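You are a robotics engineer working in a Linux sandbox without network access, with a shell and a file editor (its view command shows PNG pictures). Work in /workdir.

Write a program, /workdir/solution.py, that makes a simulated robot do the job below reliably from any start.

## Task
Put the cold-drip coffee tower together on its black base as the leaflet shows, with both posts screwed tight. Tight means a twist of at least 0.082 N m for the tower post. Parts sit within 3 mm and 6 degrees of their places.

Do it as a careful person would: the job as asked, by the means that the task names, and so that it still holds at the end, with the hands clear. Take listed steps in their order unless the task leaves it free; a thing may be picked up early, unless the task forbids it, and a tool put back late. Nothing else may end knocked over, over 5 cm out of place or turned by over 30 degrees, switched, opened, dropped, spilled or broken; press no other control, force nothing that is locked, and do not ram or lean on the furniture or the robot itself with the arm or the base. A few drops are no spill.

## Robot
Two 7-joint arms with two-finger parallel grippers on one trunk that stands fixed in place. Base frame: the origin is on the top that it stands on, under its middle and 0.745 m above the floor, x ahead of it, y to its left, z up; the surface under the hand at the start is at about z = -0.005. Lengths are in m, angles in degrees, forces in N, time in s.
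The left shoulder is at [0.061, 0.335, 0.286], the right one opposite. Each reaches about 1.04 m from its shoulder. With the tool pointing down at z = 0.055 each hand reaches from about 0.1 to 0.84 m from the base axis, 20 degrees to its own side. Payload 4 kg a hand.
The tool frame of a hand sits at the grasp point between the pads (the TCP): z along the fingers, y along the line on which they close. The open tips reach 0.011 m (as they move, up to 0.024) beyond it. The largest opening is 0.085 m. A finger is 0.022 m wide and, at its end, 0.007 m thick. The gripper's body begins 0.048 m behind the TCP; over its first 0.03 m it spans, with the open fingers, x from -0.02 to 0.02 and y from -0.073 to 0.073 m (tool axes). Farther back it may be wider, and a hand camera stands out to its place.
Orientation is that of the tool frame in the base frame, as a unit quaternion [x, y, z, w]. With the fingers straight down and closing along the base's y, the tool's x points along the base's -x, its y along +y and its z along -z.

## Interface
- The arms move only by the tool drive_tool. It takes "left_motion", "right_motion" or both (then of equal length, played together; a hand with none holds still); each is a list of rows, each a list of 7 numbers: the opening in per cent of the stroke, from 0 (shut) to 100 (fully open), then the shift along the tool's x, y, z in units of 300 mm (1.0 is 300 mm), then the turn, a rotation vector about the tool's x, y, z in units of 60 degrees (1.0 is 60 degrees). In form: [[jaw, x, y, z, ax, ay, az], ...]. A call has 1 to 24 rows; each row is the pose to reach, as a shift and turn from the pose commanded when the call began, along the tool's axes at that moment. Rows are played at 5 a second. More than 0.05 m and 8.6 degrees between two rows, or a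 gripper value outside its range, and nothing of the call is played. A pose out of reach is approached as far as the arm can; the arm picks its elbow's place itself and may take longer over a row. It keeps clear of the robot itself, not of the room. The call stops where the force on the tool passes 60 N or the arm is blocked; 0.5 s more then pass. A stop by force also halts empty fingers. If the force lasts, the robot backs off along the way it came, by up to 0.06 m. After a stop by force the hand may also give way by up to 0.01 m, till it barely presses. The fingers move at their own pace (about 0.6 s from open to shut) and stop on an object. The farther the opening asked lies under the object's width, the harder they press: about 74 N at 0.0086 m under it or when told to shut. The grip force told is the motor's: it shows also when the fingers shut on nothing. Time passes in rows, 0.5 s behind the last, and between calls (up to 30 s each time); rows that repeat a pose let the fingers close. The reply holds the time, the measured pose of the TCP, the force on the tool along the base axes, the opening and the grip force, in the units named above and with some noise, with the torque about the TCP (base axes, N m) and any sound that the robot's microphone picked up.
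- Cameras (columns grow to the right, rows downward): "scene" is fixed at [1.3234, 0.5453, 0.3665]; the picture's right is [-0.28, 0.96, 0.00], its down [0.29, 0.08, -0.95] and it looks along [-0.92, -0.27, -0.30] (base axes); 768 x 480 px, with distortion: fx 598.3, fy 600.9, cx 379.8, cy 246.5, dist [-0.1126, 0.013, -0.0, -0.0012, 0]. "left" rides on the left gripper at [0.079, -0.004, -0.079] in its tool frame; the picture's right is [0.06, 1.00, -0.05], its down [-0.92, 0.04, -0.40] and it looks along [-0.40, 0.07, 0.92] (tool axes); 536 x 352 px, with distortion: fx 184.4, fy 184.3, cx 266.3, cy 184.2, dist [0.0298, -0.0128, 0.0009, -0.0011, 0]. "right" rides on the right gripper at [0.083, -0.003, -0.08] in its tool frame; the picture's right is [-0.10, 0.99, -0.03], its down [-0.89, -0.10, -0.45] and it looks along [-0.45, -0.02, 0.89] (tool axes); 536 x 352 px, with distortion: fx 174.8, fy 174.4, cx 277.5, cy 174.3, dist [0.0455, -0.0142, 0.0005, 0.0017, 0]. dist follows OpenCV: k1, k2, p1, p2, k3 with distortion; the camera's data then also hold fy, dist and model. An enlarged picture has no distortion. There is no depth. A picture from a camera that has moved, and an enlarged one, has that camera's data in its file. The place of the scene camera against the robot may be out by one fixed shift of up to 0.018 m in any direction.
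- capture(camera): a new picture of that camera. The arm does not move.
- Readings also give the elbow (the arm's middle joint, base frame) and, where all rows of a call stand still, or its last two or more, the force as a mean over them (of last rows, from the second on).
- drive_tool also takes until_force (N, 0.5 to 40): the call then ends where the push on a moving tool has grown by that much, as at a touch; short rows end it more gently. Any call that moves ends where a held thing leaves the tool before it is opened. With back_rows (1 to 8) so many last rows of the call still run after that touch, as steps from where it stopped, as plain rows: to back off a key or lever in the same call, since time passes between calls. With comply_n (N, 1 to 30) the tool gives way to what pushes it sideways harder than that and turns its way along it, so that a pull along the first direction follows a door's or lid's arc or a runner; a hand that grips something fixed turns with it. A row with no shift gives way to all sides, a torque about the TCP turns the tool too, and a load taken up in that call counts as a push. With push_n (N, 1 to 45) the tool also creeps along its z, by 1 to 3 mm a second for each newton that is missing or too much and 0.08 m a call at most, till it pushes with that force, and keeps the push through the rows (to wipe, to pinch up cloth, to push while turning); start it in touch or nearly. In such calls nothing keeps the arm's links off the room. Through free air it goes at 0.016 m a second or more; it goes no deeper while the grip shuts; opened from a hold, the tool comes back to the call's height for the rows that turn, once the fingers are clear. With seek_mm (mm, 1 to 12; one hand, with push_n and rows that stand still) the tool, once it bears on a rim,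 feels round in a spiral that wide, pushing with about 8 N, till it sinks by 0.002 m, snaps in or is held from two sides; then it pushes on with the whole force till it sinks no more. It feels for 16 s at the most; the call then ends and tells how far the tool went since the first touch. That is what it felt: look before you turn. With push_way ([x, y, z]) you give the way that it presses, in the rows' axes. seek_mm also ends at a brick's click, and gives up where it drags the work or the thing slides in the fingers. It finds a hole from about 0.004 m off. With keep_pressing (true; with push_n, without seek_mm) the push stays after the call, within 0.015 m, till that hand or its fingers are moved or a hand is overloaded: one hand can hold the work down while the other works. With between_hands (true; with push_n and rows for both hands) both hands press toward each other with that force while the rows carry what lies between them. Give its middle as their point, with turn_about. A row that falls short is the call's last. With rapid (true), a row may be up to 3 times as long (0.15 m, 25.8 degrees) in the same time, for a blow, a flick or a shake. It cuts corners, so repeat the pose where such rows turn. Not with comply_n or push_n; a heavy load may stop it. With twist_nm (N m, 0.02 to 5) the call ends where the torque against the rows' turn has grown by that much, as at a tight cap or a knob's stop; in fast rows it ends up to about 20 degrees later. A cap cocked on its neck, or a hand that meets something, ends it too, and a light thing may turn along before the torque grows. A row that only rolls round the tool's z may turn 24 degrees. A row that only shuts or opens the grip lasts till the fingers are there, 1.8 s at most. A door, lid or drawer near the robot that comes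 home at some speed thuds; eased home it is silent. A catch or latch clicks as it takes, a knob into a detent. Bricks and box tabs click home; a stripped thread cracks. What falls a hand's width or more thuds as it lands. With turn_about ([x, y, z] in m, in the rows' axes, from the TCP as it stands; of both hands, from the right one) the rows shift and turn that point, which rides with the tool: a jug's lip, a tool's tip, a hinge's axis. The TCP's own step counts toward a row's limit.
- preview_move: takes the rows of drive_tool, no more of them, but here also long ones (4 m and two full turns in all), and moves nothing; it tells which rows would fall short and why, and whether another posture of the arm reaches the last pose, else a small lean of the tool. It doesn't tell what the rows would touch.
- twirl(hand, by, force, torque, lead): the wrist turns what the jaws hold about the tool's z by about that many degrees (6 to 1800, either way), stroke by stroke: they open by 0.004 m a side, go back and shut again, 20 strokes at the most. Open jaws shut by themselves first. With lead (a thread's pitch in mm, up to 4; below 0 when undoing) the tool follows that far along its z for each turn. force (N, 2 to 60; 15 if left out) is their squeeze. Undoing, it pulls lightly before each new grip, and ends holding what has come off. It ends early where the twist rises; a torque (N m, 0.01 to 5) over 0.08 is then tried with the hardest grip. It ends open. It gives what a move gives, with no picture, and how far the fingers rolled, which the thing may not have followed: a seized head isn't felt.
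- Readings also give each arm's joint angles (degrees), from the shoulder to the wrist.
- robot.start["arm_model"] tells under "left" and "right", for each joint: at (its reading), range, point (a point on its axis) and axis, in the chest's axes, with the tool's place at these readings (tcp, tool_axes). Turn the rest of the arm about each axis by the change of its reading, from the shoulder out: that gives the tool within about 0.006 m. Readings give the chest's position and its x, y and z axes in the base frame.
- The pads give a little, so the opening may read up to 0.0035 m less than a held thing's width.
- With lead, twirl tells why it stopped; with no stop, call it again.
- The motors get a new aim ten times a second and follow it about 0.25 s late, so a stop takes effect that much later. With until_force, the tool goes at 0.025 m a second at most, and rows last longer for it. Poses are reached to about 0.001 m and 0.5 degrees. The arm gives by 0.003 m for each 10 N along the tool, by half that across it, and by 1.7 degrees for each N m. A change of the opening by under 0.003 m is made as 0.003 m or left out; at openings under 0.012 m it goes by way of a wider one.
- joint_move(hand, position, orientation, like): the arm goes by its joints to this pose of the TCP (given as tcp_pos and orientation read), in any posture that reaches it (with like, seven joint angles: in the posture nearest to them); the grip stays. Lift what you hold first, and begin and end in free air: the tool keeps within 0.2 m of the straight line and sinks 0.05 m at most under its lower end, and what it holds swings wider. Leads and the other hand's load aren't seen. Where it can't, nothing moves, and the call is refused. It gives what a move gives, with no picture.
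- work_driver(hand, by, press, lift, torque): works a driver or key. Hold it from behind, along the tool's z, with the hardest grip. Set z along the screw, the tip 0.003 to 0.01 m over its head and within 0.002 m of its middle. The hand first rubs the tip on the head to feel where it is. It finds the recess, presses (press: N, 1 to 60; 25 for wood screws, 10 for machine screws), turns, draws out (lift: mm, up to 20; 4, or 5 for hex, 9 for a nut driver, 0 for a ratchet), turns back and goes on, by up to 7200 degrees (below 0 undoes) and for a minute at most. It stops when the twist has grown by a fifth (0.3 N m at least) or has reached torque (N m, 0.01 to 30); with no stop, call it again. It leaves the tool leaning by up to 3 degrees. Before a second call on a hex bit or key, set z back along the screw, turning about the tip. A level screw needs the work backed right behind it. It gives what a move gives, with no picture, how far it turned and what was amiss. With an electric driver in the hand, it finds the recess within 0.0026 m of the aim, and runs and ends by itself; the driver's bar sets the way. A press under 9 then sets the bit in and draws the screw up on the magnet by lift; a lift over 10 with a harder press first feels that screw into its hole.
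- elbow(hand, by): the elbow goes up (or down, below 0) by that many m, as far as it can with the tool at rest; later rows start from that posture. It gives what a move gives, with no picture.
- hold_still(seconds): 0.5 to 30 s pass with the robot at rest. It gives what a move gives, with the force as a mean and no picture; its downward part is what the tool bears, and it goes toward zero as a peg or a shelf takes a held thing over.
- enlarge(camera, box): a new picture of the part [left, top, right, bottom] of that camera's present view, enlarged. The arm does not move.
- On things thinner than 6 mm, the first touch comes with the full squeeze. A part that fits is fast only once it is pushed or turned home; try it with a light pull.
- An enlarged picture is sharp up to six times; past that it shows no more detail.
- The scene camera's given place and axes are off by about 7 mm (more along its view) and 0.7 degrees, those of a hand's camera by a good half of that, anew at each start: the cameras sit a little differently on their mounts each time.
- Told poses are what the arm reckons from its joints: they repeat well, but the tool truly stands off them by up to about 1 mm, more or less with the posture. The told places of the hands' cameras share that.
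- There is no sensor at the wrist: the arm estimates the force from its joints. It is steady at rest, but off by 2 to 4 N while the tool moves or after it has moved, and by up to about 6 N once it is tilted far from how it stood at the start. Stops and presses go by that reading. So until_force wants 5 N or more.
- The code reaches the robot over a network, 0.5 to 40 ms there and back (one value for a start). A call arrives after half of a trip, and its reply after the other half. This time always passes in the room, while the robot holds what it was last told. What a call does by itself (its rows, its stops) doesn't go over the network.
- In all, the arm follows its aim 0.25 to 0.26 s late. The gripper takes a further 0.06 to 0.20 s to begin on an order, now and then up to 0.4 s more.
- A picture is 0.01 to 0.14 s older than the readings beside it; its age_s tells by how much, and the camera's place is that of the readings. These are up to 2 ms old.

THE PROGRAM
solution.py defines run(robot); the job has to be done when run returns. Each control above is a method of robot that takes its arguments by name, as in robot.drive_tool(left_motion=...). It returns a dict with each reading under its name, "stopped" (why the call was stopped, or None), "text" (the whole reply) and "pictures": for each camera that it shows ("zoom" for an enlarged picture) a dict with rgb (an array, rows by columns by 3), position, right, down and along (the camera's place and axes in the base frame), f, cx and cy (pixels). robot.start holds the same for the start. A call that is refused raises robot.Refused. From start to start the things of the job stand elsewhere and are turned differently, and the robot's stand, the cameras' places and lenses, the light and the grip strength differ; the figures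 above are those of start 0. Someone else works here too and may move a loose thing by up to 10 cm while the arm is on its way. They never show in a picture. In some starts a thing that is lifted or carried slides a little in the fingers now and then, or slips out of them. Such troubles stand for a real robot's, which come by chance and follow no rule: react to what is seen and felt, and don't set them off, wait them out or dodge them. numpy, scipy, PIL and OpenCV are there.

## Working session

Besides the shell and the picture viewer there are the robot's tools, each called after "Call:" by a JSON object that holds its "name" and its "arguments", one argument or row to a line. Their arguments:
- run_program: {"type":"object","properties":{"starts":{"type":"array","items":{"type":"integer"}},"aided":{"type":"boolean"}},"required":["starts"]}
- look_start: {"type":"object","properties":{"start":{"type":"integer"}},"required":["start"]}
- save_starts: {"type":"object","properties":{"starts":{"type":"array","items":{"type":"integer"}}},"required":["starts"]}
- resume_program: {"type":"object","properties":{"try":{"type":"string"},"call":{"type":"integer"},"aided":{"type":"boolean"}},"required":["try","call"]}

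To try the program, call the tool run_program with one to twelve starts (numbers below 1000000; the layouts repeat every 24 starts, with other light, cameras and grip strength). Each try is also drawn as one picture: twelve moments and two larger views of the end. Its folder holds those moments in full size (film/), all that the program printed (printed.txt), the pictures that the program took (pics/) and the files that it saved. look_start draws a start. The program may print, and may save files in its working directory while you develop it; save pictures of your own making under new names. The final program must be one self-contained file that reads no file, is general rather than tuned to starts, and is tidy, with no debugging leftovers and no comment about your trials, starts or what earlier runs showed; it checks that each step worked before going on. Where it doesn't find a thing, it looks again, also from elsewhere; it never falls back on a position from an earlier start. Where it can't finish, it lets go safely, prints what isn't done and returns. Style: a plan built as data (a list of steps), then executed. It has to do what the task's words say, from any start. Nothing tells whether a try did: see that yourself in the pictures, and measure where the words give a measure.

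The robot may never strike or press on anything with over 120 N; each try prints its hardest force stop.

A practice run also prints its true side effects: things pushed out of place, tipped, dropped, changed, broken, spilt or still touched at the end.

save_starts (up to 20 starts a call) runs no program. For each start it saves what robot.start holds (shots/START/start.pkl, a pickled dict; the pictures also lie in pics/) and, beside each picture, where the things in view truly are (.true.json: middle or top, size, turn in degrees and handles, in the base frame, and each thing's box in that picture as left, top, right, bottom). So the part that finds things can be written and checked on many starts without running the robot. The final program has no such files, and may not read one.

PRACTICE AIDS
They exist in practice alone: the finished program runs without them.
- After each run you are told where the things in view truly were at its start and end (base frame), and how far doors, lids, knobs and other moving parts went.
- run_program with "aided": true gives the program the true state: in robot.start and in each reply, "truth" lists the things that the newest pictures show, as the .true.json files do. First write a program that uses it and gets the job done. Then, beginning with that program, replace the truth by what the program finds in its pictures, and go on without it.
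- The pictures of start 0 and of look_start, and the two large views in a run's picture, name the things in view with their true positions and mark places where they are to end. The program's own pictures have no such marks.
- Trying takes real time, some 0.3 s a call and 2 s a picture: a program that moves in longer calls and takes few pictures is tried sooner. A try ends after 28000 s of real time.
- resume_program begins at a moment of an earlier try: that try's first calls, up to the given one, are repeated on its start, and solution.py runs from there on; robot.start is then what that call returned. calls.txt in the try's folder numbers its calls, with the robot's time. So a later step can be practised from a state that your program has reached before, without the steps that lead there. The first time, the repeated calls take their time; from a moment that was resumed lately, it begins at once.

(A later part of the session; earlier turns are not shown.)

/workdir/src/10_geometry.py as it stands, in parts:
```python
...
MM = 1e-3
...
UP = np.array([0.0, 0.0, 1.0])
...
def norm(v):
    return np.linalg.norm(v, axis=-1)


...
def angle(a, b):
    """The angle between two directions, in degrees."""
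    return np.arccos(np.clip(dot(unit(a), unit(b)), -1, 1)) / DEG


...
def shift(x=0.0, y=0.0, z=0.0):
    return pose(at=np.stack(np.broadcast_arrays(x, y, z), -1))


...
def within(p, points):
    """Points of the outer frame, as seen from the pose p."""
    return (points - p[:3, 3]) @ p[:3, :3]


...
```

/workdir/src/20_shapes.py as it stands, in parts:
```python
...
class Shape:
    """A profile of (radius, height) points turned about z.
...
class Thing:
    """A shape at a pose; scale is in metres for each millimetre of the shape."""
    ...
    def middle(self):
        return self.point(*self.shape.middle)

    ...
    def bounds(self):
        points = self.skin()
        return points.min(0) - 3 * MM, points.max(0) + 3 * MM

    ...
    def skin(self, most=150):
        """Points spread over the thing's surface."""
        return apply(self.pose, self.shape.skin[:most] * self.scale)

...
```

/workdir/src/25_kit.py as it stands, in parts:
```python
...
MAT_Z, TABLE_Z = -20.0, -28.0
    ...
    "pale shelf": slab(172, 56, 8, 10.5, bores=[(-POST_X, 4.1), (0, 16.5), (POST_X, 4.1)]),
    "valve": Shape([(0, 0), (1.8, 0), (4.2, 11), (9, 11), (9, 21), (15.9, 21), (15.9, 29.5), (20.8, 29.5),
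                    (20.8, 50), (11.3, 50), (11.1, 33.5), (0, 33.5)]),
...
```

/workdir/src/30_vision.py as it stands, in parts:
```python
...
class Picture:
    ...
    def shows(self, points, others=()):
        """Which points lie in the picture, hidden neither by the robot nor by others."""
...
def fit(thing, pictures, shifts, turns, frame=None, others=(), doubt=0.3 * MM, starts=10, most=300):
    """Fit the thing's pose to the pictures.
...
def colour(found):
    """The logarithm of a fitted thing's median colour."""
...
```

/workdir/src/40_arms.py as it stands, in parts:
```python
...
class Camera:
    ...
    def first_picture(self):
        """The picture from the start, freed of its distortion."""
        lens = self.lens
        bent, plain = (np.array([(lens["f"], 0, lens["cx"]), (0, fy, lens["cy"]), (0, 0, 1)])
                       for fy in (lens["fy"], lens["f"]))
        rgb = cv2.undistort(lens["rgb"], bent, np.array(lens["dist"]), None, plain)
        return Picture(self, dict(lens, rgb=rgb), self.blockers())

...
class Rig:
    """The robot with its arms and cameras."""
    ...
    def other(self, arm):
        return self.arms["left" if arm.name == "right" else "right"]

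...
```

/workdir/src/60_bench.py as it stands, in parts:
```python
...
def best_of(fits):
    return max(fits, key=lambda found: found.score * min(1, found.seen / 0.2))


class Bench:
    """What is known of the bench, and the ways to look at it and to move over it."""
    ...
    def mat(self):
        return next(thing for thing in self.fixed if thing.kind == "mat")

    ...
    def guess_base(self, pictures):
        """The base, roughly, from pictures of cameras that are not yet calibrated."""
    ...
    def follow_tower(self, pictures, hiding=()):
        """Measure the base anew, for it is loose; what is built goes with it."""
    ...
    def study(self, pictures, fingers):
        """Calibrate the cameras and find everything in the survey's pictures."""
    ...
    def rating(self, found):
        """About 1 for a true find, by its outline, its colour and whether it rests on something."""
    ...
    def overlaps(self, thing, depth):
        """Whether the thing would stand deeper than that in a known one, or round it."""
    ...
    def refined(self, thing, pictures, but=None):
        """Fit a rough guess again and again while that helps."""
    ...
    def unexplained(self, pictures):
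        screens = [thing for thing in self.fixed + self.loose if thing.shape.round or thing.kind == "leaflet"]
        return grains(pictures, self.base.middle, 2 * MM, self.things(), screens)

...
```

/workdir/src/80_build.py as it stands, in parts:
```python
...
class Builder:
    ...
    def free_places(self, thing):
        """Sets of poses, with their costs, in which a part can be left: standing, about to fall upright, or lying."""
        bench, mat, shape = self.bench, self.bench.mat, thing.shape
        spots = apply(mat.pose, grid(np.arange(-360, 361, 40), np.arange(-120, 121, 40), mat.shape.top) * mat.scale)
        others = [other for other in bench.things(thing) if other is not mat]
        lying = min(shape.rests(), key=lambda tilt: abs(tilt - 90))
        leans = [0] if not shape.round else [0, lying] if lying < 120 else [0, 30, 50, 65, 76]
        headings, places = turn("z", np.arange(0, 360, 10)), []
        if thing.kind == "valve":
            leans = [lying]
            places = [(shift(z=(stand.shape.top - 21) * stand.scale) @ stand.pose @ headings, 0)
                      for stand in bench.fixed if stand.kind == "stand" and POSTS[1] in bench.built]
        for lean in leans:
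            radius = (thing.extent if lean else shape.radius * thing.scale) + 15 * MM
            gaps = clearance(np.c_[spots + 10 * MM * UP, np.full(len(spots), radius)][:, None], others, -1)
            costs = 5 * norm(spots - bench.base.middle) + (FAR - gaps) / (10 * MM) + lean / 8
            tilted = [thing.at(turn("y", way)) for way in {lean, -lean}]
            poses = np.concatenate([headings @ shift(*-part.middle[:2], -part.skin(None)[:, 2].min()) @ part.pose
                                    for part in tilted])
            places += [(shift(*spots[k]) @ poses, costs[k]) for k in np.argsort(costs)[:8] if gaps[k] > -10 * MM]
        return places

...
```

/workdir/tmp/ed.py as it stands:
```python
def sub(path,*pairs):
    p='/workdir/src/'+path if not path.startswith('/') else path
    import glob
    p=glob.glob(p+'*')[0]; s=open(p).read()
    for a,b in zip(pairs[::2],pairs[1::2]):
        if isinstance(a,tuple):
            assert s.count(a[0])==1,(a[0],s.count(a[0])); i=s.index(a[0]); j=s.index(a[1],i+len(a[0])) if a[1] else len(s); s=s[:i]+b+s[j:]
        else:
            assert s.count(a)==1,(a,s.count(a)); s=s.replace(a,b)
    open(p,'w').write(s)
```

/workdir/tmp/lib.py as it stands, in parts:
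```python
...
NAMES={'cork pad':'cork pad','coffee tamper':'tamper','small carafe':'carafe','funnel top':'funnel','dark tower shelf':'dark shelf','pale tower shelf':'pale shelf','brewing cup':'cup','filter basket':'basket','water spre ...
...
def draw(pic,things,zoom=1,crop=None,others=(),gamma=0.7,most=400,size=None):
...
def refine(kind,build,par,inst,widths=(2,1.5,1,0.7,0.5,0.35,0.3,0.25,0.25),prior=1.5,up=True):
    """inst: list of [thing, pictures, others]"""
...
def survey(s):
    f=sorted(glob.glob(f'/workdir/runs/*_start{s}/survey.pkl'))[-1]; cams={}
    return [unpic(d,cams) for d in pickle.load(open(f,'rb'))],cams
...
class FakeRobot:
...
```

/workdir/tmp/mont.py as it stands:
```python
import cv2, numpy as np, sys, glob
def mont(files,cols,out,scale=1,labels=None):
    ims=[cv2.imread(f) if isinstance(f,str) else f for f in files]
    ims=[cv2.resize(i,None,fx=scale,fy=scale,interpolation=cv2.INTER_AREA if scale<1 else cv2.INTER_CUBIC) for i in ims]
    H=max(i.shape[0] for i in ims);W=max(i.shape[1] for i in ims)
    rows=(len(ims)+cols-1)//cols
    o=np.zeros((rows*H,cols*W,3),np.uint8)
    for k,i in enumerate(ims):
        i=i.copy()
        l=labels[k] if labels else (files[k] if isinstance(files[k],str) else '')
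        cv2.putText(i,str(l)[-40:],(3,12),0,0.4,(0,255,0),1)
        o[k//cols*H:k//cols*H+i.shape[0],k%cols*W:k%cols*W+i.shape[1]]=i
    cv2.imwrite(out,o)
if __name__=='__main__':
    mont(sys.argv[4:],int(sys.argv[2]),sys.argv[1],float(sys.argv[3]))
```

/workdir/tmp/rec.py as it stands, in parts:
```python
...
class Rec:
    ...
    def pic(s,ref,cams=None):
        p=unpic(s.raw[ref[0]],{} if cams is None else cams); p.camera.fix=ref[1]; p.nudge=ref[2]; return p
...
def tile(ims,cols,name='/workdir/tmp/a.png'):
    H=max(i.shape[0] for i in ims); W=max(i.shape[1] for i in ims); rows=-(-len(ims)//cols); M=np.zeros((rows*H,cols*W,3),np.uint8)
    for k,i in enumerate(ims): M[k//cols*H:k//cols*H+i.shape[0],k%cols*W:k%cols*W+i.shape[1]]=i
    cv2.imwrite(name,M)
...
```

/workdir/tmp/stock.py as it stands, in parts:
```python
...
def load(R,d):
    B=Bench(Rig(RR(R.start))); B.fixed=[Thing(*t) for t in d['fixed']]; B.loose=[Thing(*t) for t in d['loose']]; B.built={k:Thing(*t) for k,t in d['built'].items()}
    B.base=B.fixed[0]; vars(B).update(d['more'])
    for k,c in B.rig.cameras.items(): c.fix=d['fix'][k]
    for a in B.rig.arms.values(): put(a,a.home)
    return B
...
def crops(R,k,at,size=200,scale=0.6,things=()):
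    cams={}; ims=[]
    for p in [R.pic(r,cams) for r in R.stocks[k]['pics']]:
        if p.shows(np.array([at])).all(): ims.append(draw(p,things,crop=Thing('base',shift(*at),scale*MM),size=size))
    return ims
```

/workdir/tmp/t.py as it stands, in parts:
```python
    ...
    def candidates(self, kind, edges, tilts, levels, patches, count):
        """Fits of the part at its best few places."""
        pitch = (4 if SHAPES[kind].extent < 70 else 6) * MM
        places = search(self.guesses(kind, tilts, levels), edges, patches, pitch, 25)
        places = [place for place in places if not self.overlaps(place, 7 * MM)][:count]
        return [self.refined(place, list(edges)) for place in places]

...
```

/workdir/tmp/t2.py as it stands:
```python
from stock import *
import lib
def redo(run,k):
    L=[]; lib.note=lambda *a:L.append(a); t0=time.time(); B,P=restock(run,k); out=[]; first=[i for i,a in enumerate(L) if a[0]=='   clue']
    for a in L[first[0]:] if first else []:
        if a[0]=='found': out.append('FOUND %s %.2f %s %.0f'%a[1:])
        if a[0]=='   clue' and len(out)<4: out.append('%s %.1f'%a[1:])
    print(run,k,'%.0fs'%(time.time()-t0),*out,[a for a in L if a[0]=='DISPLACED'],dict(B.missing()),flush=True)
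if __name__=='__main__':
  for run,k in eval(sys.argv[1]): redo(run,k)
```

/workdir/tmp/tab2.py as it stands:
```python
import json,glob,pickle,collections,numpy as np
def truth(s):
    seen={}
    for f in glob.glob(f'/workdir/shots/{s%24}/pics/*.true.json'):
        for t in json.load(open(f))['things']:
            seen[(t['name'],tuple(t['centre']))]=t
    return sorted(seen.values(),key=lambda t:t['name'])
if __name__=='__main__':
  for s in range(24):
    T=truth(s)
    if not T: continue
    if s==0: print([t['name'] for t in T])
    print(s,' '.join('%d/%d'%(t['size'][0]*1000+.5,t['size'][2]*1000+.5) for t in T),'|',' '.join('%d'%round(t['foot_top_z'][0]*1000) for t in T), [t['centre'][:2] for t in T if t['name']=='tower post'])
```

```bash
cd /workdir/tmp && python - <<'E'
from ed import sub
sub('60_bench','''        return not any(other.middle[2] > part.middle[2] and norm((other.middle - part.middle)[:2]) < part.extent
''','''        return not any(other.bounds[1][2] > part.bounds[1][2] and norm((other.middle - part.middle)[:2]) < part.extent
''')
E
cat lib.py study.py; (timeout 500 python t2.py "[('020_start1',0)]" &  timeout 550 python study.py 15 17 19; wait) 2>&1 | tail -30
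```

```text
import os,sys,glob,json,pickle,time
os.environ.setdefault('OMP_NUM_THREADS','1'); os.environ.setdefault('OPENBLAS_NUM_THREADS','1')
sys.path.insert(0,'/workdir/tmp')
from mont import mont
from tab2 import truth
from dev import load, rect
for _f in sorted(glob.glob('/workdir/src/[0-8]*.py')): exec(compile(open(_f).read(),_f,'exec'))
np.set_printoptions(precision=2,suppress=True,linewidth=160)
NAMES={'cork pad':'cork pad','coffee tamper':'tamper','small carafe':'carafe','funnel top':'funnel','dark tower shelf':'dark shelf','pale tower shelf':'pale shelf','brewing cup':'cup','filter basket':'basket','water spreader':'spreader','post knob':'knob','drip valve':'valve','water flask':'flask','flask lid':'lid','tower post':'post','base':'base'}
class Cam:
    def __init__(s,name): s.name=name; s.arm=name!='scene'; s.fix=np.eye(4); s.doubt=[10]*3+[0.7]*3 if name=='scene' else [3]*3+[0.4]*3
def true_things(s,scale):
    out=[]
    for t in truth(s):
        k=NAMES[t['name']]; th=Thing(k,shift(*t['centre'])@turn('z',t['yaw'])@shift(*(-SHAPES[k].middle*scale)),scale); th.tilt=t['tilt']; out.append(th)
    return out
def draw(pic,things,zoom=1,crop=None,others=(),gamma=0.7,most=400,size=None):
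    im=(255*(pic.rgb[:,:,::-1]/255.)**gamma).astype(np.uint8); o=np.zeros(2)
    if crop is not None:
        u=pic.pixels(crop.skin()); c=(u.min(0)+u.max(0))/2; h=(u.max(0)-u.min(0)).max()*0.6+4
        zoom=(size or 300)/(2*h); o=c-h; W=H=size or 300
    else: W,H=(pic.size*zoom).astype(int)
    im=cv2.warpAffine(im,np.array([[zoom,0,-o[0]*zoom],[0,zoom,-o[1]*zoom]]),(W,H),flags=cv2.INTER_CUBIC)
    for t in things:
        P,T,w=t.outline(pic.eye,most); sh=pic.shows(P,[x for x in others if x is not t])
        for u,ww,s_ in zip((pic.pixels(P)-o)*zoom,w,sh):
            if 0<=u[0]<W-1 and 0<=u[1]<H-1 and s_: cv2.circle(im,(int(u[0]*16),int(u[1]*16)),12,(0,255,0) if ww==1 else (255,0,255),-1,cv2.LINE_8,4)
    return im
SC={int(k):v*MM for k,v in json.load(open('/workdir/tmp/scales.json')).items()}
def refine(kind,build,par,inst,widths=(2,1.5,1,0.7,0.5,0.35,0.3,0.25,0.25),prior=1.5,up=True):
    """inst: list of [thing, pictures, others]"""
    from scipy.spatial import cKDTree
    names=list(par); x0=np.array([par[n] for n in names],float)+np.random.rand(len(names))*3e-3; x=x0.copy(); n=len(x)
    mk=lambda x:build(**dict(zip(names,x)))
    for w in widths:
        SHAPES[kind]=sh=mk(x); tree=cKDTree(sh.edges[:,:3])
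        keep=Shape._distance_field; Shape._distance_field=lambda s:None
        D=np.array([(mk(x+1e-6*e).edges[:,:3]-sh.edges[:,:3])/1e-6 for e in np.eye(n)]); Shape._distance_field=keep
        size=n+6*len(inst)+2*sum(len(i[1]) for i in inst); H=np.zeros((size,size)); g=np.zeros(size)
        H[range(n),range(n)]+=prior**-2; g[:n]-=(x-x0)*prior**-2; c=n+6*len(inst); sc=[]
        for k,I in enumerate(inst):
            I[0]=th=Thing(kind,I[0].pose,I[0].scale); i6=np.arange(n+6*k,n+6*k+6)
            H[i6,i6]+=np.r_[[3*MM]*3,[(0.01 if up else 1)*DEG]*2,2*DEG]**-2.
            for p in I[1]:
                t=trace(th,p,3*w*MM,I[2],1500); ii=np.r_[np.arange(n),i6,c,c+1]; H[[c,c+1],[c,c+1]]+=(0.15*MM)**-2; c+=2
                if t is None: continue
                idx=tree.query(within(th.pose,t.points)/th.scale)[1]
                J=np.c_[np.einsum('pni,ni->np',D[:,idx],t.normals@th.pose[:3,:3])*th.scale,levers(t.normals,t.points-th.pose[:3,3]),t.across]
                wd=np.hypot(w*MM,0.6*t.depth)[:,None]
                a=t.strength*np.exp(-0.5*(t.offsets/wd)**2); sc.append(a.max(1)@t.weight/t.weight.sum()); a=a**2; a/=a.sum(1,keepdims=True)+0.02; a*=(200*t.weight/((0.2*MM)**2+(0.6*t.depth)**2))[:,None]
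                H[np.ix_(ii,ii)]+=(J.T*a.sum(1))@J; g[ii]+=J.T@(a*t.offsets).sum(1)
        d=np.linalg.solve(H,g); x+=d[:n]
        for k,I in enumerate(inst): I[0].pose=nudged(I[0].pose,d[n+6*k:n+6*k+6])
    SHAPES[kind]=mk(x)
    for I in inst: I[0]=Thing(kind,I[0].pose,I[0].scale)
    sd=np.sqrt(np.diag(inv(H)))[:n]
    print(kind,'score %.2f'%np.mean(sc),len(sc),', '.join('%s=%.2f%s'%(a,b,'?' if e>0.25 else '') for a,b,e in zip(names,x,sd)))
    par.update(zip(names,x))
def unpic(d,cams):
    rgb=cv2.imdecode(np.frombuffer(d['png'],np.uint8),1); T=d['told']
    c=cams.setdefault(d['camera'],Cam(d['camera'])); c.mount=d['mount']
    p=Picture(c,dict(right=T[:3,0],down=T[:3,1],along=T[:3,2],position=T[:3,3],f=d['f'],cx=d['centre'][0],cy=d['centre'][1],rgb=rgb,covered=np.unpackbits(d['covered'])[:rgb.shape[0]*rgb.shape[1]].reshape(rgb.shape[:2])>0),d['blockers'])
    p.d={k:v for k,v in d.items() if k not in('png','covered')}; p.tag=d.get('tag'); return p
def survey(s):
    f=sorted(glob.glob(f'/workdir/runs/*_start{s}/survey.pkl'))[-1]; cams={}
    return [unpic(d,cams) for d in pickle.load(open(f,'rb'))],cams
def six(T): return step_between(np.eye(4),T)/([MM]*3+[DEG]*3)
class FakeRobot:
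    class Refused(Exception): pass
    def __init__(s,n): s.start=pickle.load(open(f'/workdir/shots/{n}/start.pkl','rb'))
def start_pics(s):
    rig=Rig(FakeRobot(s)); out=[]
    for n,c in rig.cameras.items():
        d=dict(c.lens); K=np.array([[d['f'],0,d['cx']],[0,d['fy'],d['cy']],[0,0,1]]); K2=K.copy(); K2[1,1]=d['f']
        d['rgb']=cv2.undistort(d['rgb'],K,d['dist'],None,K2); out.append(Picture(c,d,c.blockers()))
    return out
ALL=[s for s in range(24) if s!=4]
QUIET=[False]
def note(*a):
    if not QUIET[0]: print(*[('%.2f'%x if isinstance(x,(float,np.floating)) else x) for x in a])
from cal import *
import lib
def studied(s):
    allp,cams=survey(s); pics=[p for p in allp if p.tag=='survey']; F={}
    for p in allp:
        if p.tag=='pads' and np.allclose((p.d['tool']@p.d['mount']),p.told,atol=2e-3): F.setdefault(p.camera,p)
    rig=Rig(FakeRobot(s)); B=Bench(rig); t0=time.time(); L=[]; lib.note=lambda *a:L.append(a)
    B.base=B.guess_base([c.first_picture() for c in rig.cameras.values()][:2]+pics[-1:]); t1=time.time()
    B.study(pics,list(F.values())); T=true_things(s,B.base.scale); bad=[]
    for t in T:
        n=min([o for o in B.loose if o.kind==t.kind],key=lambda o:norm(o.middle-t.middle),default=None)
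        if n is None: bad.append('MISSING '+t.kind)
        elif norm(n.middle-t.middle)>2.5*MM or abs(angle(n.axis,UP)-t.tilt)>2.5: bad.append('%s off %.1f tilt %.0f/%d'%(t.kind,norm(n.middle-t.middle)/MM,angle(n.axis,UP),t.tilt))
    print(s,'%.0f+%.0fs'%(t1-t0,time.time()-t1),'scale %.4f'%(B.base.scale/SC[s]),bad,['%s %.2f'%a[1:3] for a in L if a[0]=="found" and a[2]<0.83],flush=True)
    pickle.dump(dict(fixed=[(t.kind,t.pose,t.scale) for t in B.fixed],loose=[(t.kind,t.pose,t.scale) for t in B.loose],floor=B.floor),open(f'/workdir/tmp/bench{s}.pkl','wb'))
if __name__=='__main__':
    for s in sys.argv[1:]: studied(int(s))
15 4+112s scale 0.9995 [] ['tamper 0.83']
17 4+101s scale 1.0011 ['lid off 3.9 tilt 0/0', 'funnel off 11.0 tilt 162/20'] ['knob 0.82', 'funnel 0.64']
020_start1 0 273s [260. -80.] 21.6 [70. 20.] 14.7 [350.  10.] 14.1 [ 450. -100.] 12.2 FOUND flask 0.90 [ 287. -104.   30.] 77 [('DISPLACED', 'valve', np.float64(0.26095091441951895), np.float64(5.830508782503738))] {'valve': 1}
19 4+76s scale 1.0037 [] []
```

```bash
cd /workdir/tmp && cat dbg.py rec.py; python - <<'E'
from stock import *
R=Rec('020_start1'); ims=crops(R,0,(0.25,-0.075,0.02),size=300,scale=0.6); print(len(ims))
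cv2.imwrite('/workdir/tmp/v.png',tile(ims,4) if 'tile' in globals() else np.hstack(ims))
print([t for t in R.stocks[0]['truth'] if t['name'] in('drip valve','water flask')])
E
```

```text
from stock import *
import lib
run,k=sys.argv[1],int(sys.argv[2]); kinds=sys.argv[3].split(',')
lib.note=lambda *a:print(*a) if a[0] in('found','DISPLACED') and a[1] in kinds else None
ref=Bench.refined
def refined(s,t,p,but=None):
    f=ref(s,t,p,but)
    if t.kind in kinds and sys._getframe(1).f_code.co_name!='likeliest': print('  ',t.kind[:4],np.round(t.middle/MM),round(angle(t.axis,UP)),'->',np.round(f.thing.middle/MM),round(angle(f.thing.axis,UP)),'q %.2f r %.2f seen %.1f'%(f.quality,s.rating(f),f.seen),'OV' if s.overlaps(f.thing,3*MM) else '')
    return f
Bench.refined=refined
print([(t['name'],t['centre'],t['tilt']) for t in Rec(run).stocks[k].get('truth',[]) if NAMES.get(t['name']) in kinds])
t0=time.time(); restock(run,k); print(time.time()-t0)
from lib import *
import copy
def un(t): return Group([un(x) for x in t[1]],t[2]) if t[0]=='G' else Thing(*t)
class Rec:
    def __init__(s,run):
        s.dir=sorted(glob.glob(f'/workdir/runs/{run}'))[-1]; f=open(s.dir+'/rec.pkl','rb'); s.raw={}; s.fits=[]; s.states={}; s.cache={}; s.stocks=[]
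        while 1:
            try: r=pickle.load(f)
            except Exception: break
            if r[0]=='pic': s.raw[r[1]]=r[2]
            elif r[0]=='fit': s.fits.append(r[1])
            elif r[0]=='state': s.states[r[1]]=r[2]
            elif r[0]=='stock': s.stocks.append(r[1])
            elif r[0]=='start': s.start=r[1]
            elif r[0]=='survey': s.survey=r[1:]
    def pic(s,ref,cams=None):
        p=unpic(s.raw[ref[0]],{} if cams is None else cams); p.camera.fix=ref[1]; p.nudge=ref[2]; return p
    def args(s,f): return dict(thing=un(f['thing']),pictures=[s.pic(r) for r in f['pics']],others=[un(o) for o in f['others']],**{k:f[k] for k in('shifts','turns','frame','doubt','starts','most')})
    def show(s,f,width=520,lines=True):
        out=[]
        for r in f['pics']:
            p=s.pic(r); im=draw(p,[un(f['out'])] if lines else [],width/p.size[0],others=[un(o) for o in f['others']],most=900)
            cv2.putText(im,'%d %s %s %.2f'%(f['call'],f['step'],f['who'],f['score']),(4,14),0,0.45,(0,255,255),1); out.append(im)
        return out
def tile(ims,cols,name='/workdir/tmp/a.png'):
    H=max(i.shape[0] for i in ims); W=max(i.shape[1] for i in ims); rows=-(-len(ims)//cols); M=np.zeros((rows*H,cols*W,3),np.uint8)
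    for k,i in enumerate(ims): M[k//cols*H:k//cols*H+i.shape[0],k%cols*W:k%cols*W+i.shape[1]]=i
    cv2.imwrite(name,M)
if __name__=='__main__':
    R=Rec(sys.argv[1]); who=sys.argv[2].split(','); calls=[int(a) for a in sys.argv[3:]]
    ims=[im for f in R.fits if f['call'] in calls and (f['who'] in who or who==['all']) for im in R.show(f,int(os.environ.get('W',520)),not os.environ.get('RAW'))]
    tile(ims,int(os.environ.get('C',3)))
9Traceback (most recent call last):
  File "<stdin>", line 3, in <module>
cv2.error: OpenCV(4.12.0) /io/opencv/modules/imgcodecs/src/loadsave.cpp:1146: error: (-215:Assertion failed) !_img.empty() in function 'imwrite'
```

View /workdir/tmp/v.png

```text
The path /workdir/tmp/v.png does not exist. Please provide a valid path.
```

View /workdir/tmp/a.png

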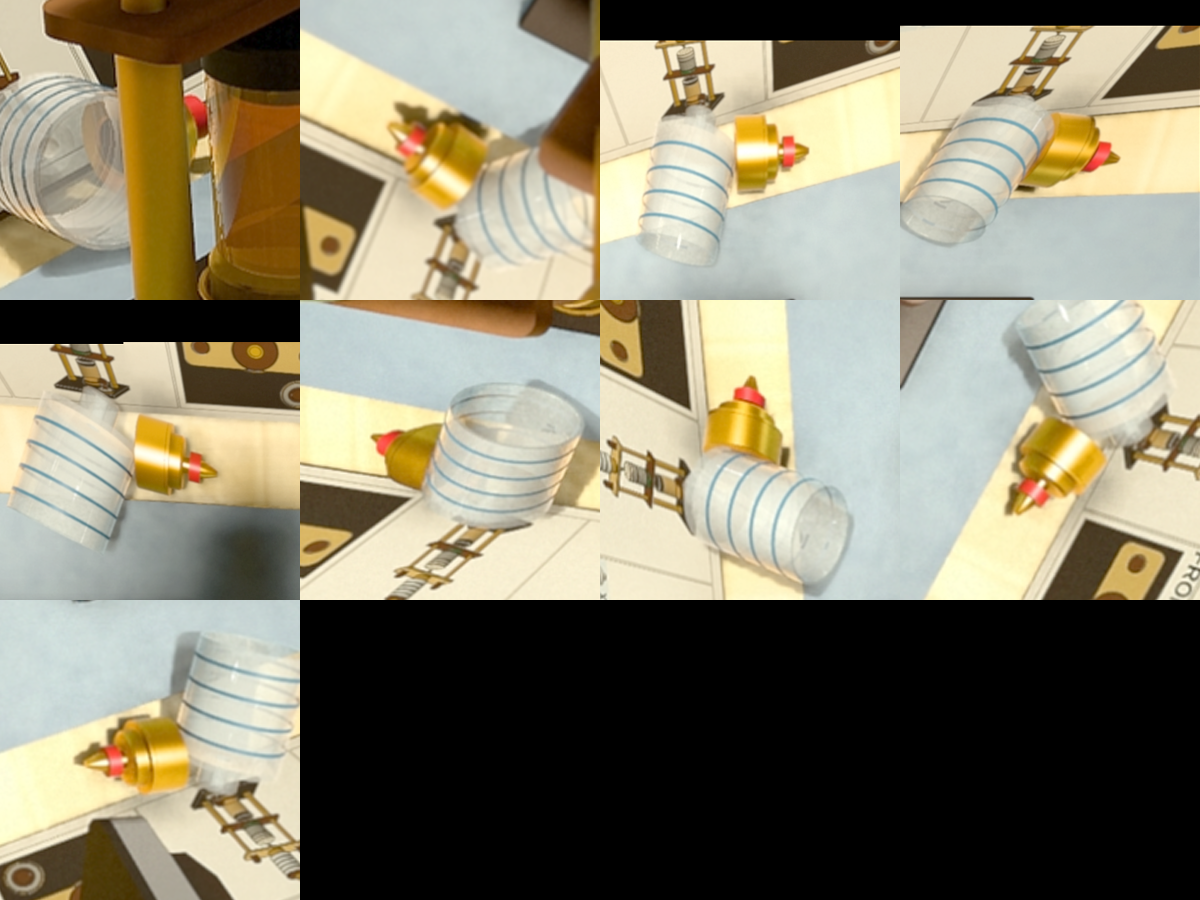

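```bash
cd /workdir/tmp && timeout 550 python dbg.py 020_start1 0 valve | head -70
```

```text
[('drip valve', [0.241, -0.066, 0.017], 90)]
DISPLACED valve 0.26095091441951895 5.830508782503738
   valv [407. -34. 259.] 0 -> [410. -30. 261.] 1 q 0.27 r -0.14 seen 5.8 OV
   valv [122. -50.  31.] 0 -> [124. -51.  32.] 2 q 0.38 r 0.10 seen 4.8 
   valv [218. 246.  23.] 0 -> [214. 247.  15.] 4 q 0.49 r -0.06 seen 5.2 OV
   valv [238. -86.  23.] 0 -> [237. -87.  24.] 5 q 0.38 r 0.04 seen 8.5 
   valv [106. 298.  23.] 0 -> [106. 298.  21.] 2 q 0.33 r 0.20 seen 3.9 
   valv [ 498. -206.   23.] 0 -> [ 501. -207.   20.] 7 q 0.40 r -0.18 seen 6.1 OV
   valv [122. -50.  31.] 0 -> [124. -51.  32.] 2 q 0.38 r 0.10 seen 4.8 
   valv [218. 246.  23.] 0 -> [214. 247.  15.] 4 q 0.49 r -0.06 seen 5.2 OV
   valv [238. -86.  23.] 0 -> [237. -87.  24.] 5 q 0.38 r 0.04 seen 8.5 
   valv [106. 298.  23.] 0 -> [106. 298.  21.] 2 q 0.33 r 0.20 seen 3.9 
   valv [ 498. -206.   23.] 0 -> [ 501. -207.   20.] 7 q 0.40 r -0.18 seen 6.1 OV
   valv [ 261. -111.   46.] 90 -> [ 261. -113.   47.] 86 q 0.48 r 0.29 seen 8.9 
   valv [237. -87.  22.] 12 -> [238. -90.  25.] 12 q 0.41 r 0.06 seen 8.4 
   valv [ 273. -107.   46.] 90 -> [ 274. -107.   41.] 92 q 0.51 r -0.04 seen 8.6 
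   valv [233. -91.  46.] 90 -> [233. -88.  51.] 91 q 0.36 r 0.18 seen 8.2 
   valv [241. -67.  18.] 90 -> [240. -66.  16.] 94 q 0.71 r 0.54 seen 8.5 
   valv [63.  9. 50.] 12 -> [62. 12. 48.] 12 q 0.45 r -0.03 seen 3.0 
   valv [63.  9. 51.] 180 -> [60.  7. 52.] 176 q 0.35 r -0.15 seen 2.8 
   valv [63.  5. 30.] 12 -> [59.  7. 29.] 16 q 0.41 r 0.18 seen 3.2 
   valv [59.  9. 46.] 90 -> [54. 11. 44.] 90 q 0.32 r -0.15 seen 3.0 OV
   valv [355. -17.  26.] 90 -> [355. -11.  22.] 89 q 0.60 r 0.45 seen 3.4 OV
   valv [351. -13.  46.] 90 -> [349.  -9.  43.] 93 q 0.45 r 0.39 seen 4.6 OV
   valv [335.   3.  36.] 90 -> [337.   4.  36.] 93 q 0.45 r 0.40 seen 5.0 OV
   valv [371.   7.  18.] 90 -> [375.   3.  22.] 90 q 0.46 r 0.23 seen 1.8 OV
   valv [355.  11.  30.] 12 -> [356.  16.  31.] 13 q 0.44 r 0.05 seen 3.9 OV
   valv [451. -67.  18.] 90 -> [451. -66.  21.] 93 q 0.38 r -0.01 seen 1.3 OV
   valv [443. -95.  26.] 90 -> [444. -97.  25.] 86 q 0.39 r 0.34 seen 2.9 OV
   valv [435. -91.  18.] 90 -> [441. -92.  20.] 90 q 0.62 r 0.39 seen 2.5 OV
   valv [439. -91.  46.] 90 -> [440. -92.  45.] 91 q 0.32 r 0.28 seen 4.3 OV
   valv [419. -79.  26.] 90 -> [423. -75.  25.] 91 q 0.64 r 0.59 seen 2.5 OV
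   valv [374. -43. 334.] 0 -> [374. -41. 335.] 4 q 0.33 r -0.13 seen 3.1 
   valv [406. -43. 334.] 12 -> [403. -40. 334.] 12 q 0.26 r -0.40 seen 3.1 
   valv [390. -55. 330.] 90 -> [390. -54. 328.] 91 q 0.26 r -0.23 seen 3.5 
   valv [398. -51. 295.] 90 -> [393. -52. 296.] 88 q 0.30 r -0.27 seen 5.8 
   valv [370. -27. 290.] 56 -> [371. -27. 289.] 55 q 0.26 r -0.19 seen 5.9 
   valv [380. -49. 280.] 12 -> [380. -48. 282.] 13 q 0.28 r -0.13 seen 6.0 OV
   valv [384. -49. 259.] 12 -> [384. -49. 262.] 12 q 0.25 r -0.15 seen 5.9 OV
   valv [388. -57. 273.] 12 -> [392. -58. 275.] 11 q 0.24 r -0.17 seen 5.5 OV
   valv [384. -65. 292.] 56 -> [381. -64. 294.] 53 q 0.27 r -0.31 seen 5.5 
   valv [408. -57. 266.] 12 -> [408. -57. 266.] 12 q 0.24 r -0.17 seen 6.0 OV
   valv [ 261. -111.   46.] 90 -> [ 261. -113.   47.] 86 q 0.48 r 0.29 seen 8.9 
   valv [237. -87.  22.] 12 -> [238. -90.  25.] 12 q 0.41 r 0.06 seen 8.4 
   valv [ 273. -107.   46.] 90 -> [ 274. -107.   41.] 92 q 0.51 r -0.04 seen 8.6 
   valv [233. -91.  46.] 90 -> [233. -88.  51.] 91 q 0.36 r 0.18 seen 8.2 
   valv [241. -67.  18.] 90 -> [240. -66.  16.] 94 q 0.71 r 0.54 seen 8.5 
   valv [63.  9. 50.] 12 -> [62. 12. 48.] 12 q 0.45 r -0.03 seen 3.0 
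   valv [63.  9. 51.] 180 -> [60.  7. 52.] 176 q 0.35 r -0.15 seen 2.8 
   valv [63.  5. 30.] 12 -> [59.  7. 29.] 16 q 0.41 r 0.18 seen 3.2 
   valv [59.  9. 46.] 90 -> [54. 11. 44.] 90 q 0.32 r -0.15 seen 3.0 OV
   valv [355. -17.  26.] 90 -> [355. -11.  22.] 89 q 0.60 r 0.45 seen 3.4 OV
   valv [351. -13.  46.] 90 -> [349.  -9.  43.] 93 q 0.45 r 0.39 seen 4.6 OV
   valv [335.   3.  36.] 90 -> [337.   4.  36.] 93 q 0.45 r 0.40 seen 5.0 OV
   valv [371.   7.  18.] 90 -> [375.   3.  22.] 90 q 0.46 r 0.23 seen 1.8 OV
   valv [355.  11.  30.] 12 -> [356.  16.  31.] 13 q 0.44 r 0.05 seen 3.9 OV
   valv [451. -67.  18.] 90 -> [451. -66.  21.] 93 q 0.38 r -0.01 seen 1.3 OV
   valv [443. -95.  26.] 90 -> [444. -97.  25.] 86 q 0.39 r 0.34 seen 2.9 OV
   valv [435. -91.  18.] 90 -> [441. -92.  20.] 90 q 0.62 r 0.39 seen 2.5 OV
   valv [439. -91.  46.] 90 -> [440. -92.  45.] 91 q 0.32 r 0.28 seen 4.3 OV
   valv [419. -79.  26.] 90 -> [423. -75.  25.] 91 q 0.64 r 0.59 seen 2.5 OV
   valv [374. -43. 334.] 0 -> [374. -41. 335.] 4 q 0.33 r -0.13 seen 3.1 
   valv [406. -43. 334.] 12 -> [403. -40. 334.] 12 q 0.26 r -0.40 seen 3.1 
   valv [390. -55. 330.] 90 -> [390. -54. 328.] 91 q 0.26 r -0.23 seen 3.5 
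   valv [398. -51. 295.] 90 -> [393. -52. 296.] 88 q 0.30 r -0.27 seen 5.8 
   valv [370. -27. 290.] 56 -> [371. -27. 289.] 55 q 0.26 r -0.19 seen 5.9 
   valv [380. -49. 280.] 12 -> [380. -48. 282.] 13 q 0.28 r -0.13 seen 6.0 OV
   valv [384. -49. 259.] 12 -> [384. -49. 262.] 12 q 0.25 r -0.15 seen 5.9 OV
   valv [388. -57. 273.] 12 -> [392. -58. 275.] 11 q 0.24 r -0.17 seen 5.5 OV
   valv [384. -65. 292.] 56 -> [381. -64. 294.] 53 q 0.27 r -0.31 seen 5.5 
```

```bash
cd /workdir/tmp && cat > t3.py <<'E'
from stock import *
import lib
R=Rec('020_start1'); d=R.stocks[0]; B=load(R,d); cams={}; P=[R.pic(r,cams) for r in d['pics']]
B.follow_tower(P); B.built.pop('valve'); B.loose=[]
e=B.unexplained(P)
f=best_of(B.candidates('valve',e,[90],[TABLE_Z],[(0.241,-0.066,0.01)],3))
print(f.quality,B.rating(f),f.thing.middle,angle(f.thing.axis,UP),colour(f)-B.mat_colour,[round(float(t.strength.mean()),2) for t in f.traces])
tile([draw(p,[f.thing],crop=f.thing,size=330) for p in P if p.shows(f.thing.middle[None]).all()][1:],4)
pickle.dump(f.thing.pose,open('vp.pkl','wb'))
E
python t3.py
```

```text
  tower 0.60 4.42 [ 5.29 -5.92  0.   -0.    0.    0.58]
0.7040949063335761 0.5317427306875732 [ 0.24 -0.07  0.02] 93.56717056297971 [ 0.58  0.06 -1.52] [0.42, 0.52, 0.44, 0.46, 0.51, 0.41, 0.5, 0.48, 0.48]
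```

View /workdir/tmp/a.png

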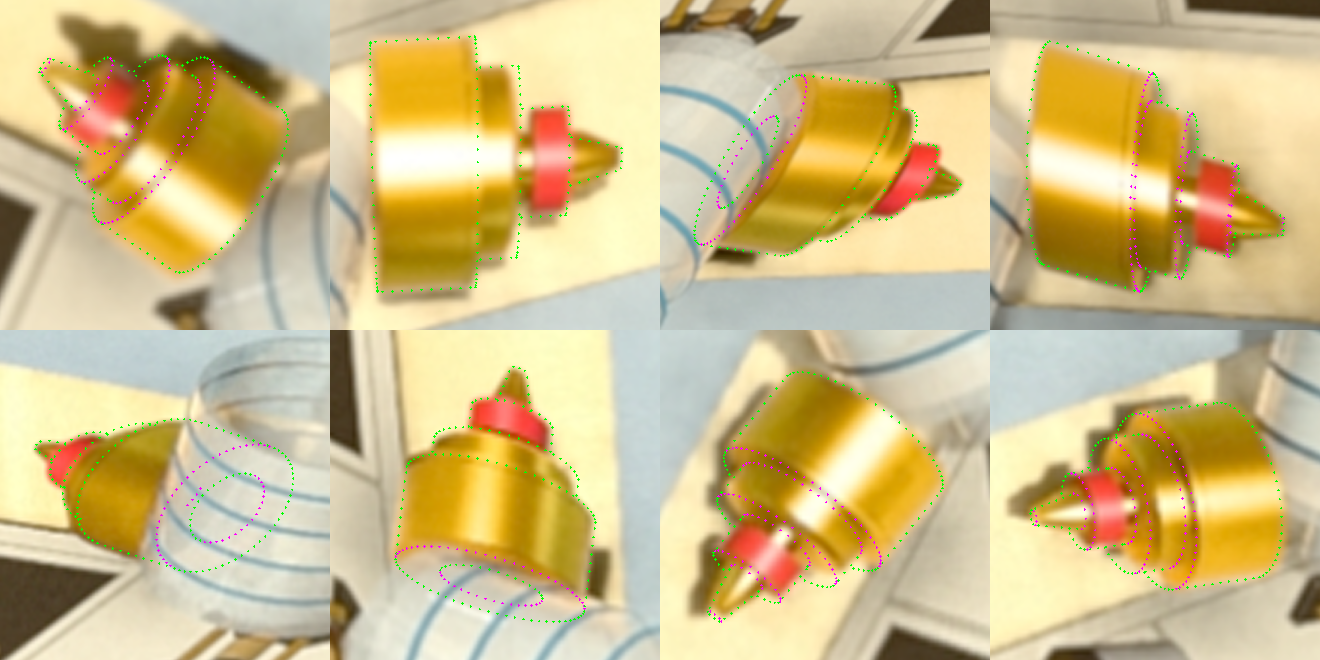

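```bash
cd /workdir/tmp && cat > t4.py <<'E'
from stock import *
import lib
R=Rec('020_start1'); d=R.stocks[0]; B=load(R,d); cams={}; P=[R.pic(r,cams) for r in d['pics']]
th=Thing('valve',pickle.load(open('vp.pkl','rb')),B.base.scale)
pts=th.skin(300); print('floor',B.floor,pts[:,2].min(),(np.abs(within(B.mat.pose, pts)[:, :2]) < (B.mat.shape.stretch - 3) * th.scale).all(1).sum(), B.base.scale)
build=lambda r0,r1,z1,r2,z2,rn,z3,rb,zb,r3,z4,r4:Shape([(0,0),(r0,0),(r1,z1),(r2,z1),(r2,z2),(rn,z2),(rn,z3),(rb,z3),(r3,zb),(r3,z4),(r4,z4),(r4,50),(11.3,50),(11.1,33.5),(0,33.5)])
par=dict(r0=1.8,r1=4.8,z1=11,r2=9,z2=18,rn=5,z3=21,rb=14,zb=23,r3=15.9,z4=29.5,r4=20.8)
pics=[p for p in P if p.shows(th.middle[None]).all()]
inst=[[th,[p],[]] for p in pics[2:] if p is not pics[5]]
refine('valve',build,par,inst,widths=(1,0.7,0.5,0.35,0.3,0.25,0.25),up=False)
tile([draw(p[0],[t],crop=t,size=330) for t,p,_ in inst],3)
f=B.refined(Thing('valve',th.pose,th.scale),P); print(f.quality,B.rating(f),f.thing.middle,angle(f.thing.axis,UP))
f=fit(f.thing,P,(2,2,2),(3,3,0),doubt=0.8*MM); print(f.quality,B.rating(f),f.thing.middle,angle(f.thing.axis,UP))
E
python t4.py
```

```text
floor -0.0019427000568250329 -0.00645861623119303 0 0.0010006949387721736
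valve score 0.55 6 r0=1.76, r1=6.08, z1=10.33, r2=8.52, z2=17.64, rn=5.07, z3=21.69, rb=14.63, zb=22.35, r3=15.55, z4=29.40, r4=20.53
0.8212641084525065 0.7252865559486755 [ 0.24 -0.07  0.02] 89.85867290835581
0.8115155777437953 0.7204297669873182 [ 0.24 -0.07  0.02] 89.8166061642131
```

View /workdir/tmp/a.png

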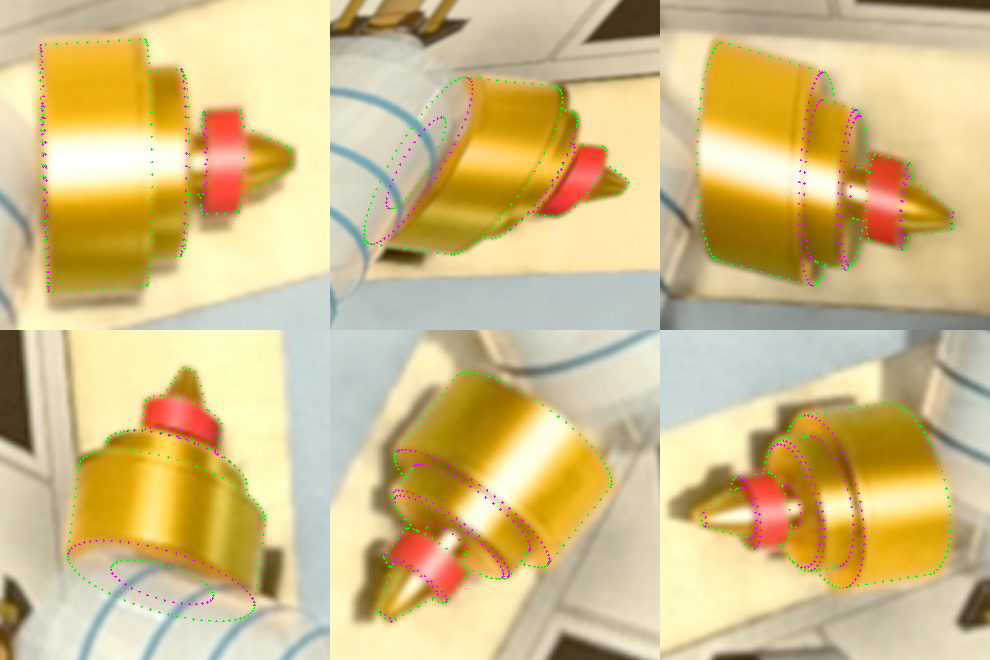

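```bash
cd /workdir/tmp && python - <<'E'
from ed import sub
sub('25_kit',('''    "valve": Shape(''','''    "knob"'''),'''    "valve": Shape([(0, 0), (2, 0), (6, 10.3), (8.9, 10.3), (8.9, 17.8), (5.2, 17.8), (5.2, 21.5), (15.9, 21.8),
                    (15.9, 29.5), (20.8, 29.5), (20.8, 50), (11.3, 50), (11.1, 33.5), (0, 33.5)]),
''')
sub('80_build','stand.shape.top - 21)','stand.shape.top - 21.5)')
E
cat > t5.py <<'E'
from cal import *
import lib
s=17
allp,cams=survey(s); pics=[p for p in allp if p.tag=='survey']; F={}
for p in allp:
    if p.tag=='pads' and np.allclose((p.d['tool']@p.d['mount']),p.told,atol=2e-3): F.setdefault(p.camera,p)
rig=Rig(FakeRobot(s)); B=Bench(rig)
kinds=['funnel','lid']
lib.note=lambda *a:print(*a) if a[0] in('found','   clue') else None
ref=Bench.refined
def refined(s,t,p,but=None):
    f=ref(s,t,p,but)
    if t.kind in kinds and f.quality>0.5: print('  ',sys._getframe(1).f_code.co_name,t.kind[:4],np.round(t.middle/MM),round(angle(t.axis,UP)),'->',np.round(f.thing.middle/MM),round(angle(f.thing.axis,UP)),'q %.2f r %.2f seen %.1f'%(f.quality,s.rating(f),f.seen),'OV' if s.overlaps(f.thing,3*MM) else '')
    return f
Bench.refined=refined
B.base=B.guess_base([c.first_picture() for c in rig.cameras.values()][:2]+pics[-1:])
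B.study(pics,list(F.values()))
print([(t['name'],t['centre'],t['tilt']) for t in truth(s) if NAMES.get(t['name']) in kinds])
ims=[]
for k in kinds:
    th=[t for t in B.loose if t.kind==k][0]
    ims+=[draw(p,[th],crop=Thing('base',shift(*th.middle),0.4*MM),size=260) for p in pics if p.shows(th.middle[None]).all()][:5]
tile(ims,5)
E
python t5.py
```

```text
   candidates funn [414. 162.  13.] 0 -> [412. 163.  11.] 4 q 0.58 r 0.13 seen 5.2 
   candidates funn [534. 198.   5.] 0 -> [533. 199.   7.] 12 q 0.65 r 0.19 seen 3.9 
   candidates funn [290. 382.   5.] 0 -> [291. 380.   3.] 0 q 0.74 r 0.27 seen 1.0 
   candidates funn [302. -26.  13.] 0 -> [301. -25.   8.] 5 q 0.61 r 0.10 seen 5.0 
   candidates funn [298. 370.  13.] 0 -> [299. 370.  11.] 1 q 0.74 r 0.56 seen 1.0 
   candidates lid [298. 374.  18.] 0 -> [296. 373.  20.] 1 q 0.92 r 0.89 seen 1.0 
   candidates lid [302. -26.  18.] 0 -> [302. -25.  17.] 16 q 0.53 r 0.30 seen 4.8 
   candidates lid [290. 382.  10.] 0 -> [289. 382.  13.] 1 q 0.90 r 0.74 seen 1.0 
   candidates lid [534. 202.  10.] 0 -> [533. 202.  11.] 3 q 0.54 r -0.02 seen 3.8 
found flask 1.137812167844834 [245. 109.  47.] 0.23908181985699964
found carafe 1.1105802297532037 [302. -25.  36.] 0.017096512761006412
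found pale shelf 1.0708069864767629 [ 746. -102.   20.] 0.1227122819112439
found post 1.0618015990042424 [ 613. -270.  128.] 0.07031757652494354
found post 1.0447081482962508 [ 549. -209.  128.] 0.1687550534491647
found tamper 1.0327662745262802 [368. 244.  30.] 0.42147019334211305
found dark shelf 0.9856578665992822 [ 692. -173.   19.] 0.2268106215886346
found cup 0.9777716033923525 [412. 161.  36.] 0.3638733060464603
found basket 0.9752268630430989 [597. 151.  25.] 15.8808980100916
found knob 0.9297332288401376 [364. -56.  16.] 2.1828600156379587
found valve 0.9177473971557009 [428. 284.  28.] 0.8053736273762029
found cork pad 0.9090965751616934 [534. 201.   8.] 13.030228700686337
   likeliest lid [296. 373.  20.] 179 -> [297. 372.  18.] 174 q 0.56 r 0.47 seen 1.0 
found lid 0.8889075218508109 [296. 373.  20.] 1.272080363696721
found knob 0.8186614556449915 [ 545. -305.    8.] 1.2114690872712834
   candidates funn [206. 178.  13.] 0 -> [204. 174.  10.] 3 q 0.65 r 0.16 seen 2.0 
   candidates funn [182. 314.   5.] 0 -> [181. 313.   4.] 7 q 0.63 r 0.41 seen 1.0 
   candidates funn [190. 306.  13.] 0 -> [190. 305.  11.] 7 q 0.63 r 0.60 seen 1.0 
   candidates funn [414. 166.   5.] 0 -> [413. 165.   6.] 6 q 0.55 r -0.13 seen 4.9 OV
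   candidates funn [206. 158.   5.] 0 -> [206. 157.   4.] 2 q 0.60 r -0.12 seen 1.9 
found spreader 0.8713281733532635 [205. 172.  11.] 0.47274309169107676
   clue [620. 140.] 15.527654231083876
   clue [ 570. -220.] 15.016663469338296
   clue [ 630. -270.] 12.221459407808114
   clue [430. 260.] 12.211955030549127
   clue [620. 140.] 15.527654231083876
   clue [ 570. -220.] 15.016663469338296
   clue [ 630. -270.] 12.221459407808114
   clue [430. 260.] 12.211955030549127
   clue [620. 140.] 15.527654231083876
   clue [ 570. -220.] 15.016663469338296
   clue [ 630. -270.] 12.221459407808114
   clue [430. 260.] 12.211955030549127
   clue [530. -10.] 9.287229086158156
   candidates funn [528. -16.  24.] 108 -> [528. -17.  23.] 105 q 0.51 r 0.14 seen 4.8 
   clue [620. 140.] 15.527654231083876
   clue [ 570. -220.] 15.016663469338296
   clue [ 630. -270.] 12.221459407808114
   clue [430. 260.] 12.211955030549127
   clue [530. -10.] 9.287229086158156
   clue [570. 240.] 8.722503983786847
   clue [530. 280.] 7.8193555632975515
   clue [700. 110.] 7.538993760219359
   clue [880. -40.] 6.828592721388839
   clue [420. 140.] 6.754089960869697
   clue [670. 150.] 6.603813777839481
   clue [ 950. -100.] 6.597061723799938
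   clue [480. 310.] 6.388429906774692
   clue [770.  50.] 6.274905573218772
   clue [600. 200.] 6.036613589841097
   clue [ 440. -280.] 5.885925477643752
   candidates funn [524.   8.  22.] 90 -> [523.   6.  20.] 96 q 0.53 r 0.11 seen 4.4 
   likeliest funn [190. 305.  11.] 173 -> [188. 306.  15.] 163 q 0.73 r 0.64 seen 1.0 
found funnel 0.6402094333201548 [188. 306.  15.] 162.51727518500175
[('flask lid', [0.295, 0.373, 0.019], 0), ('funnel top', [0.184, 0.309, 0.012], 20)]Traceback (most recent call last):
  File "/workdir/tmp/t5.py", line 23, in <module>
    tile(ims,5)
    ^^^^
NameError: name 'tile' is not defined. Did you mean: 'time'?
```

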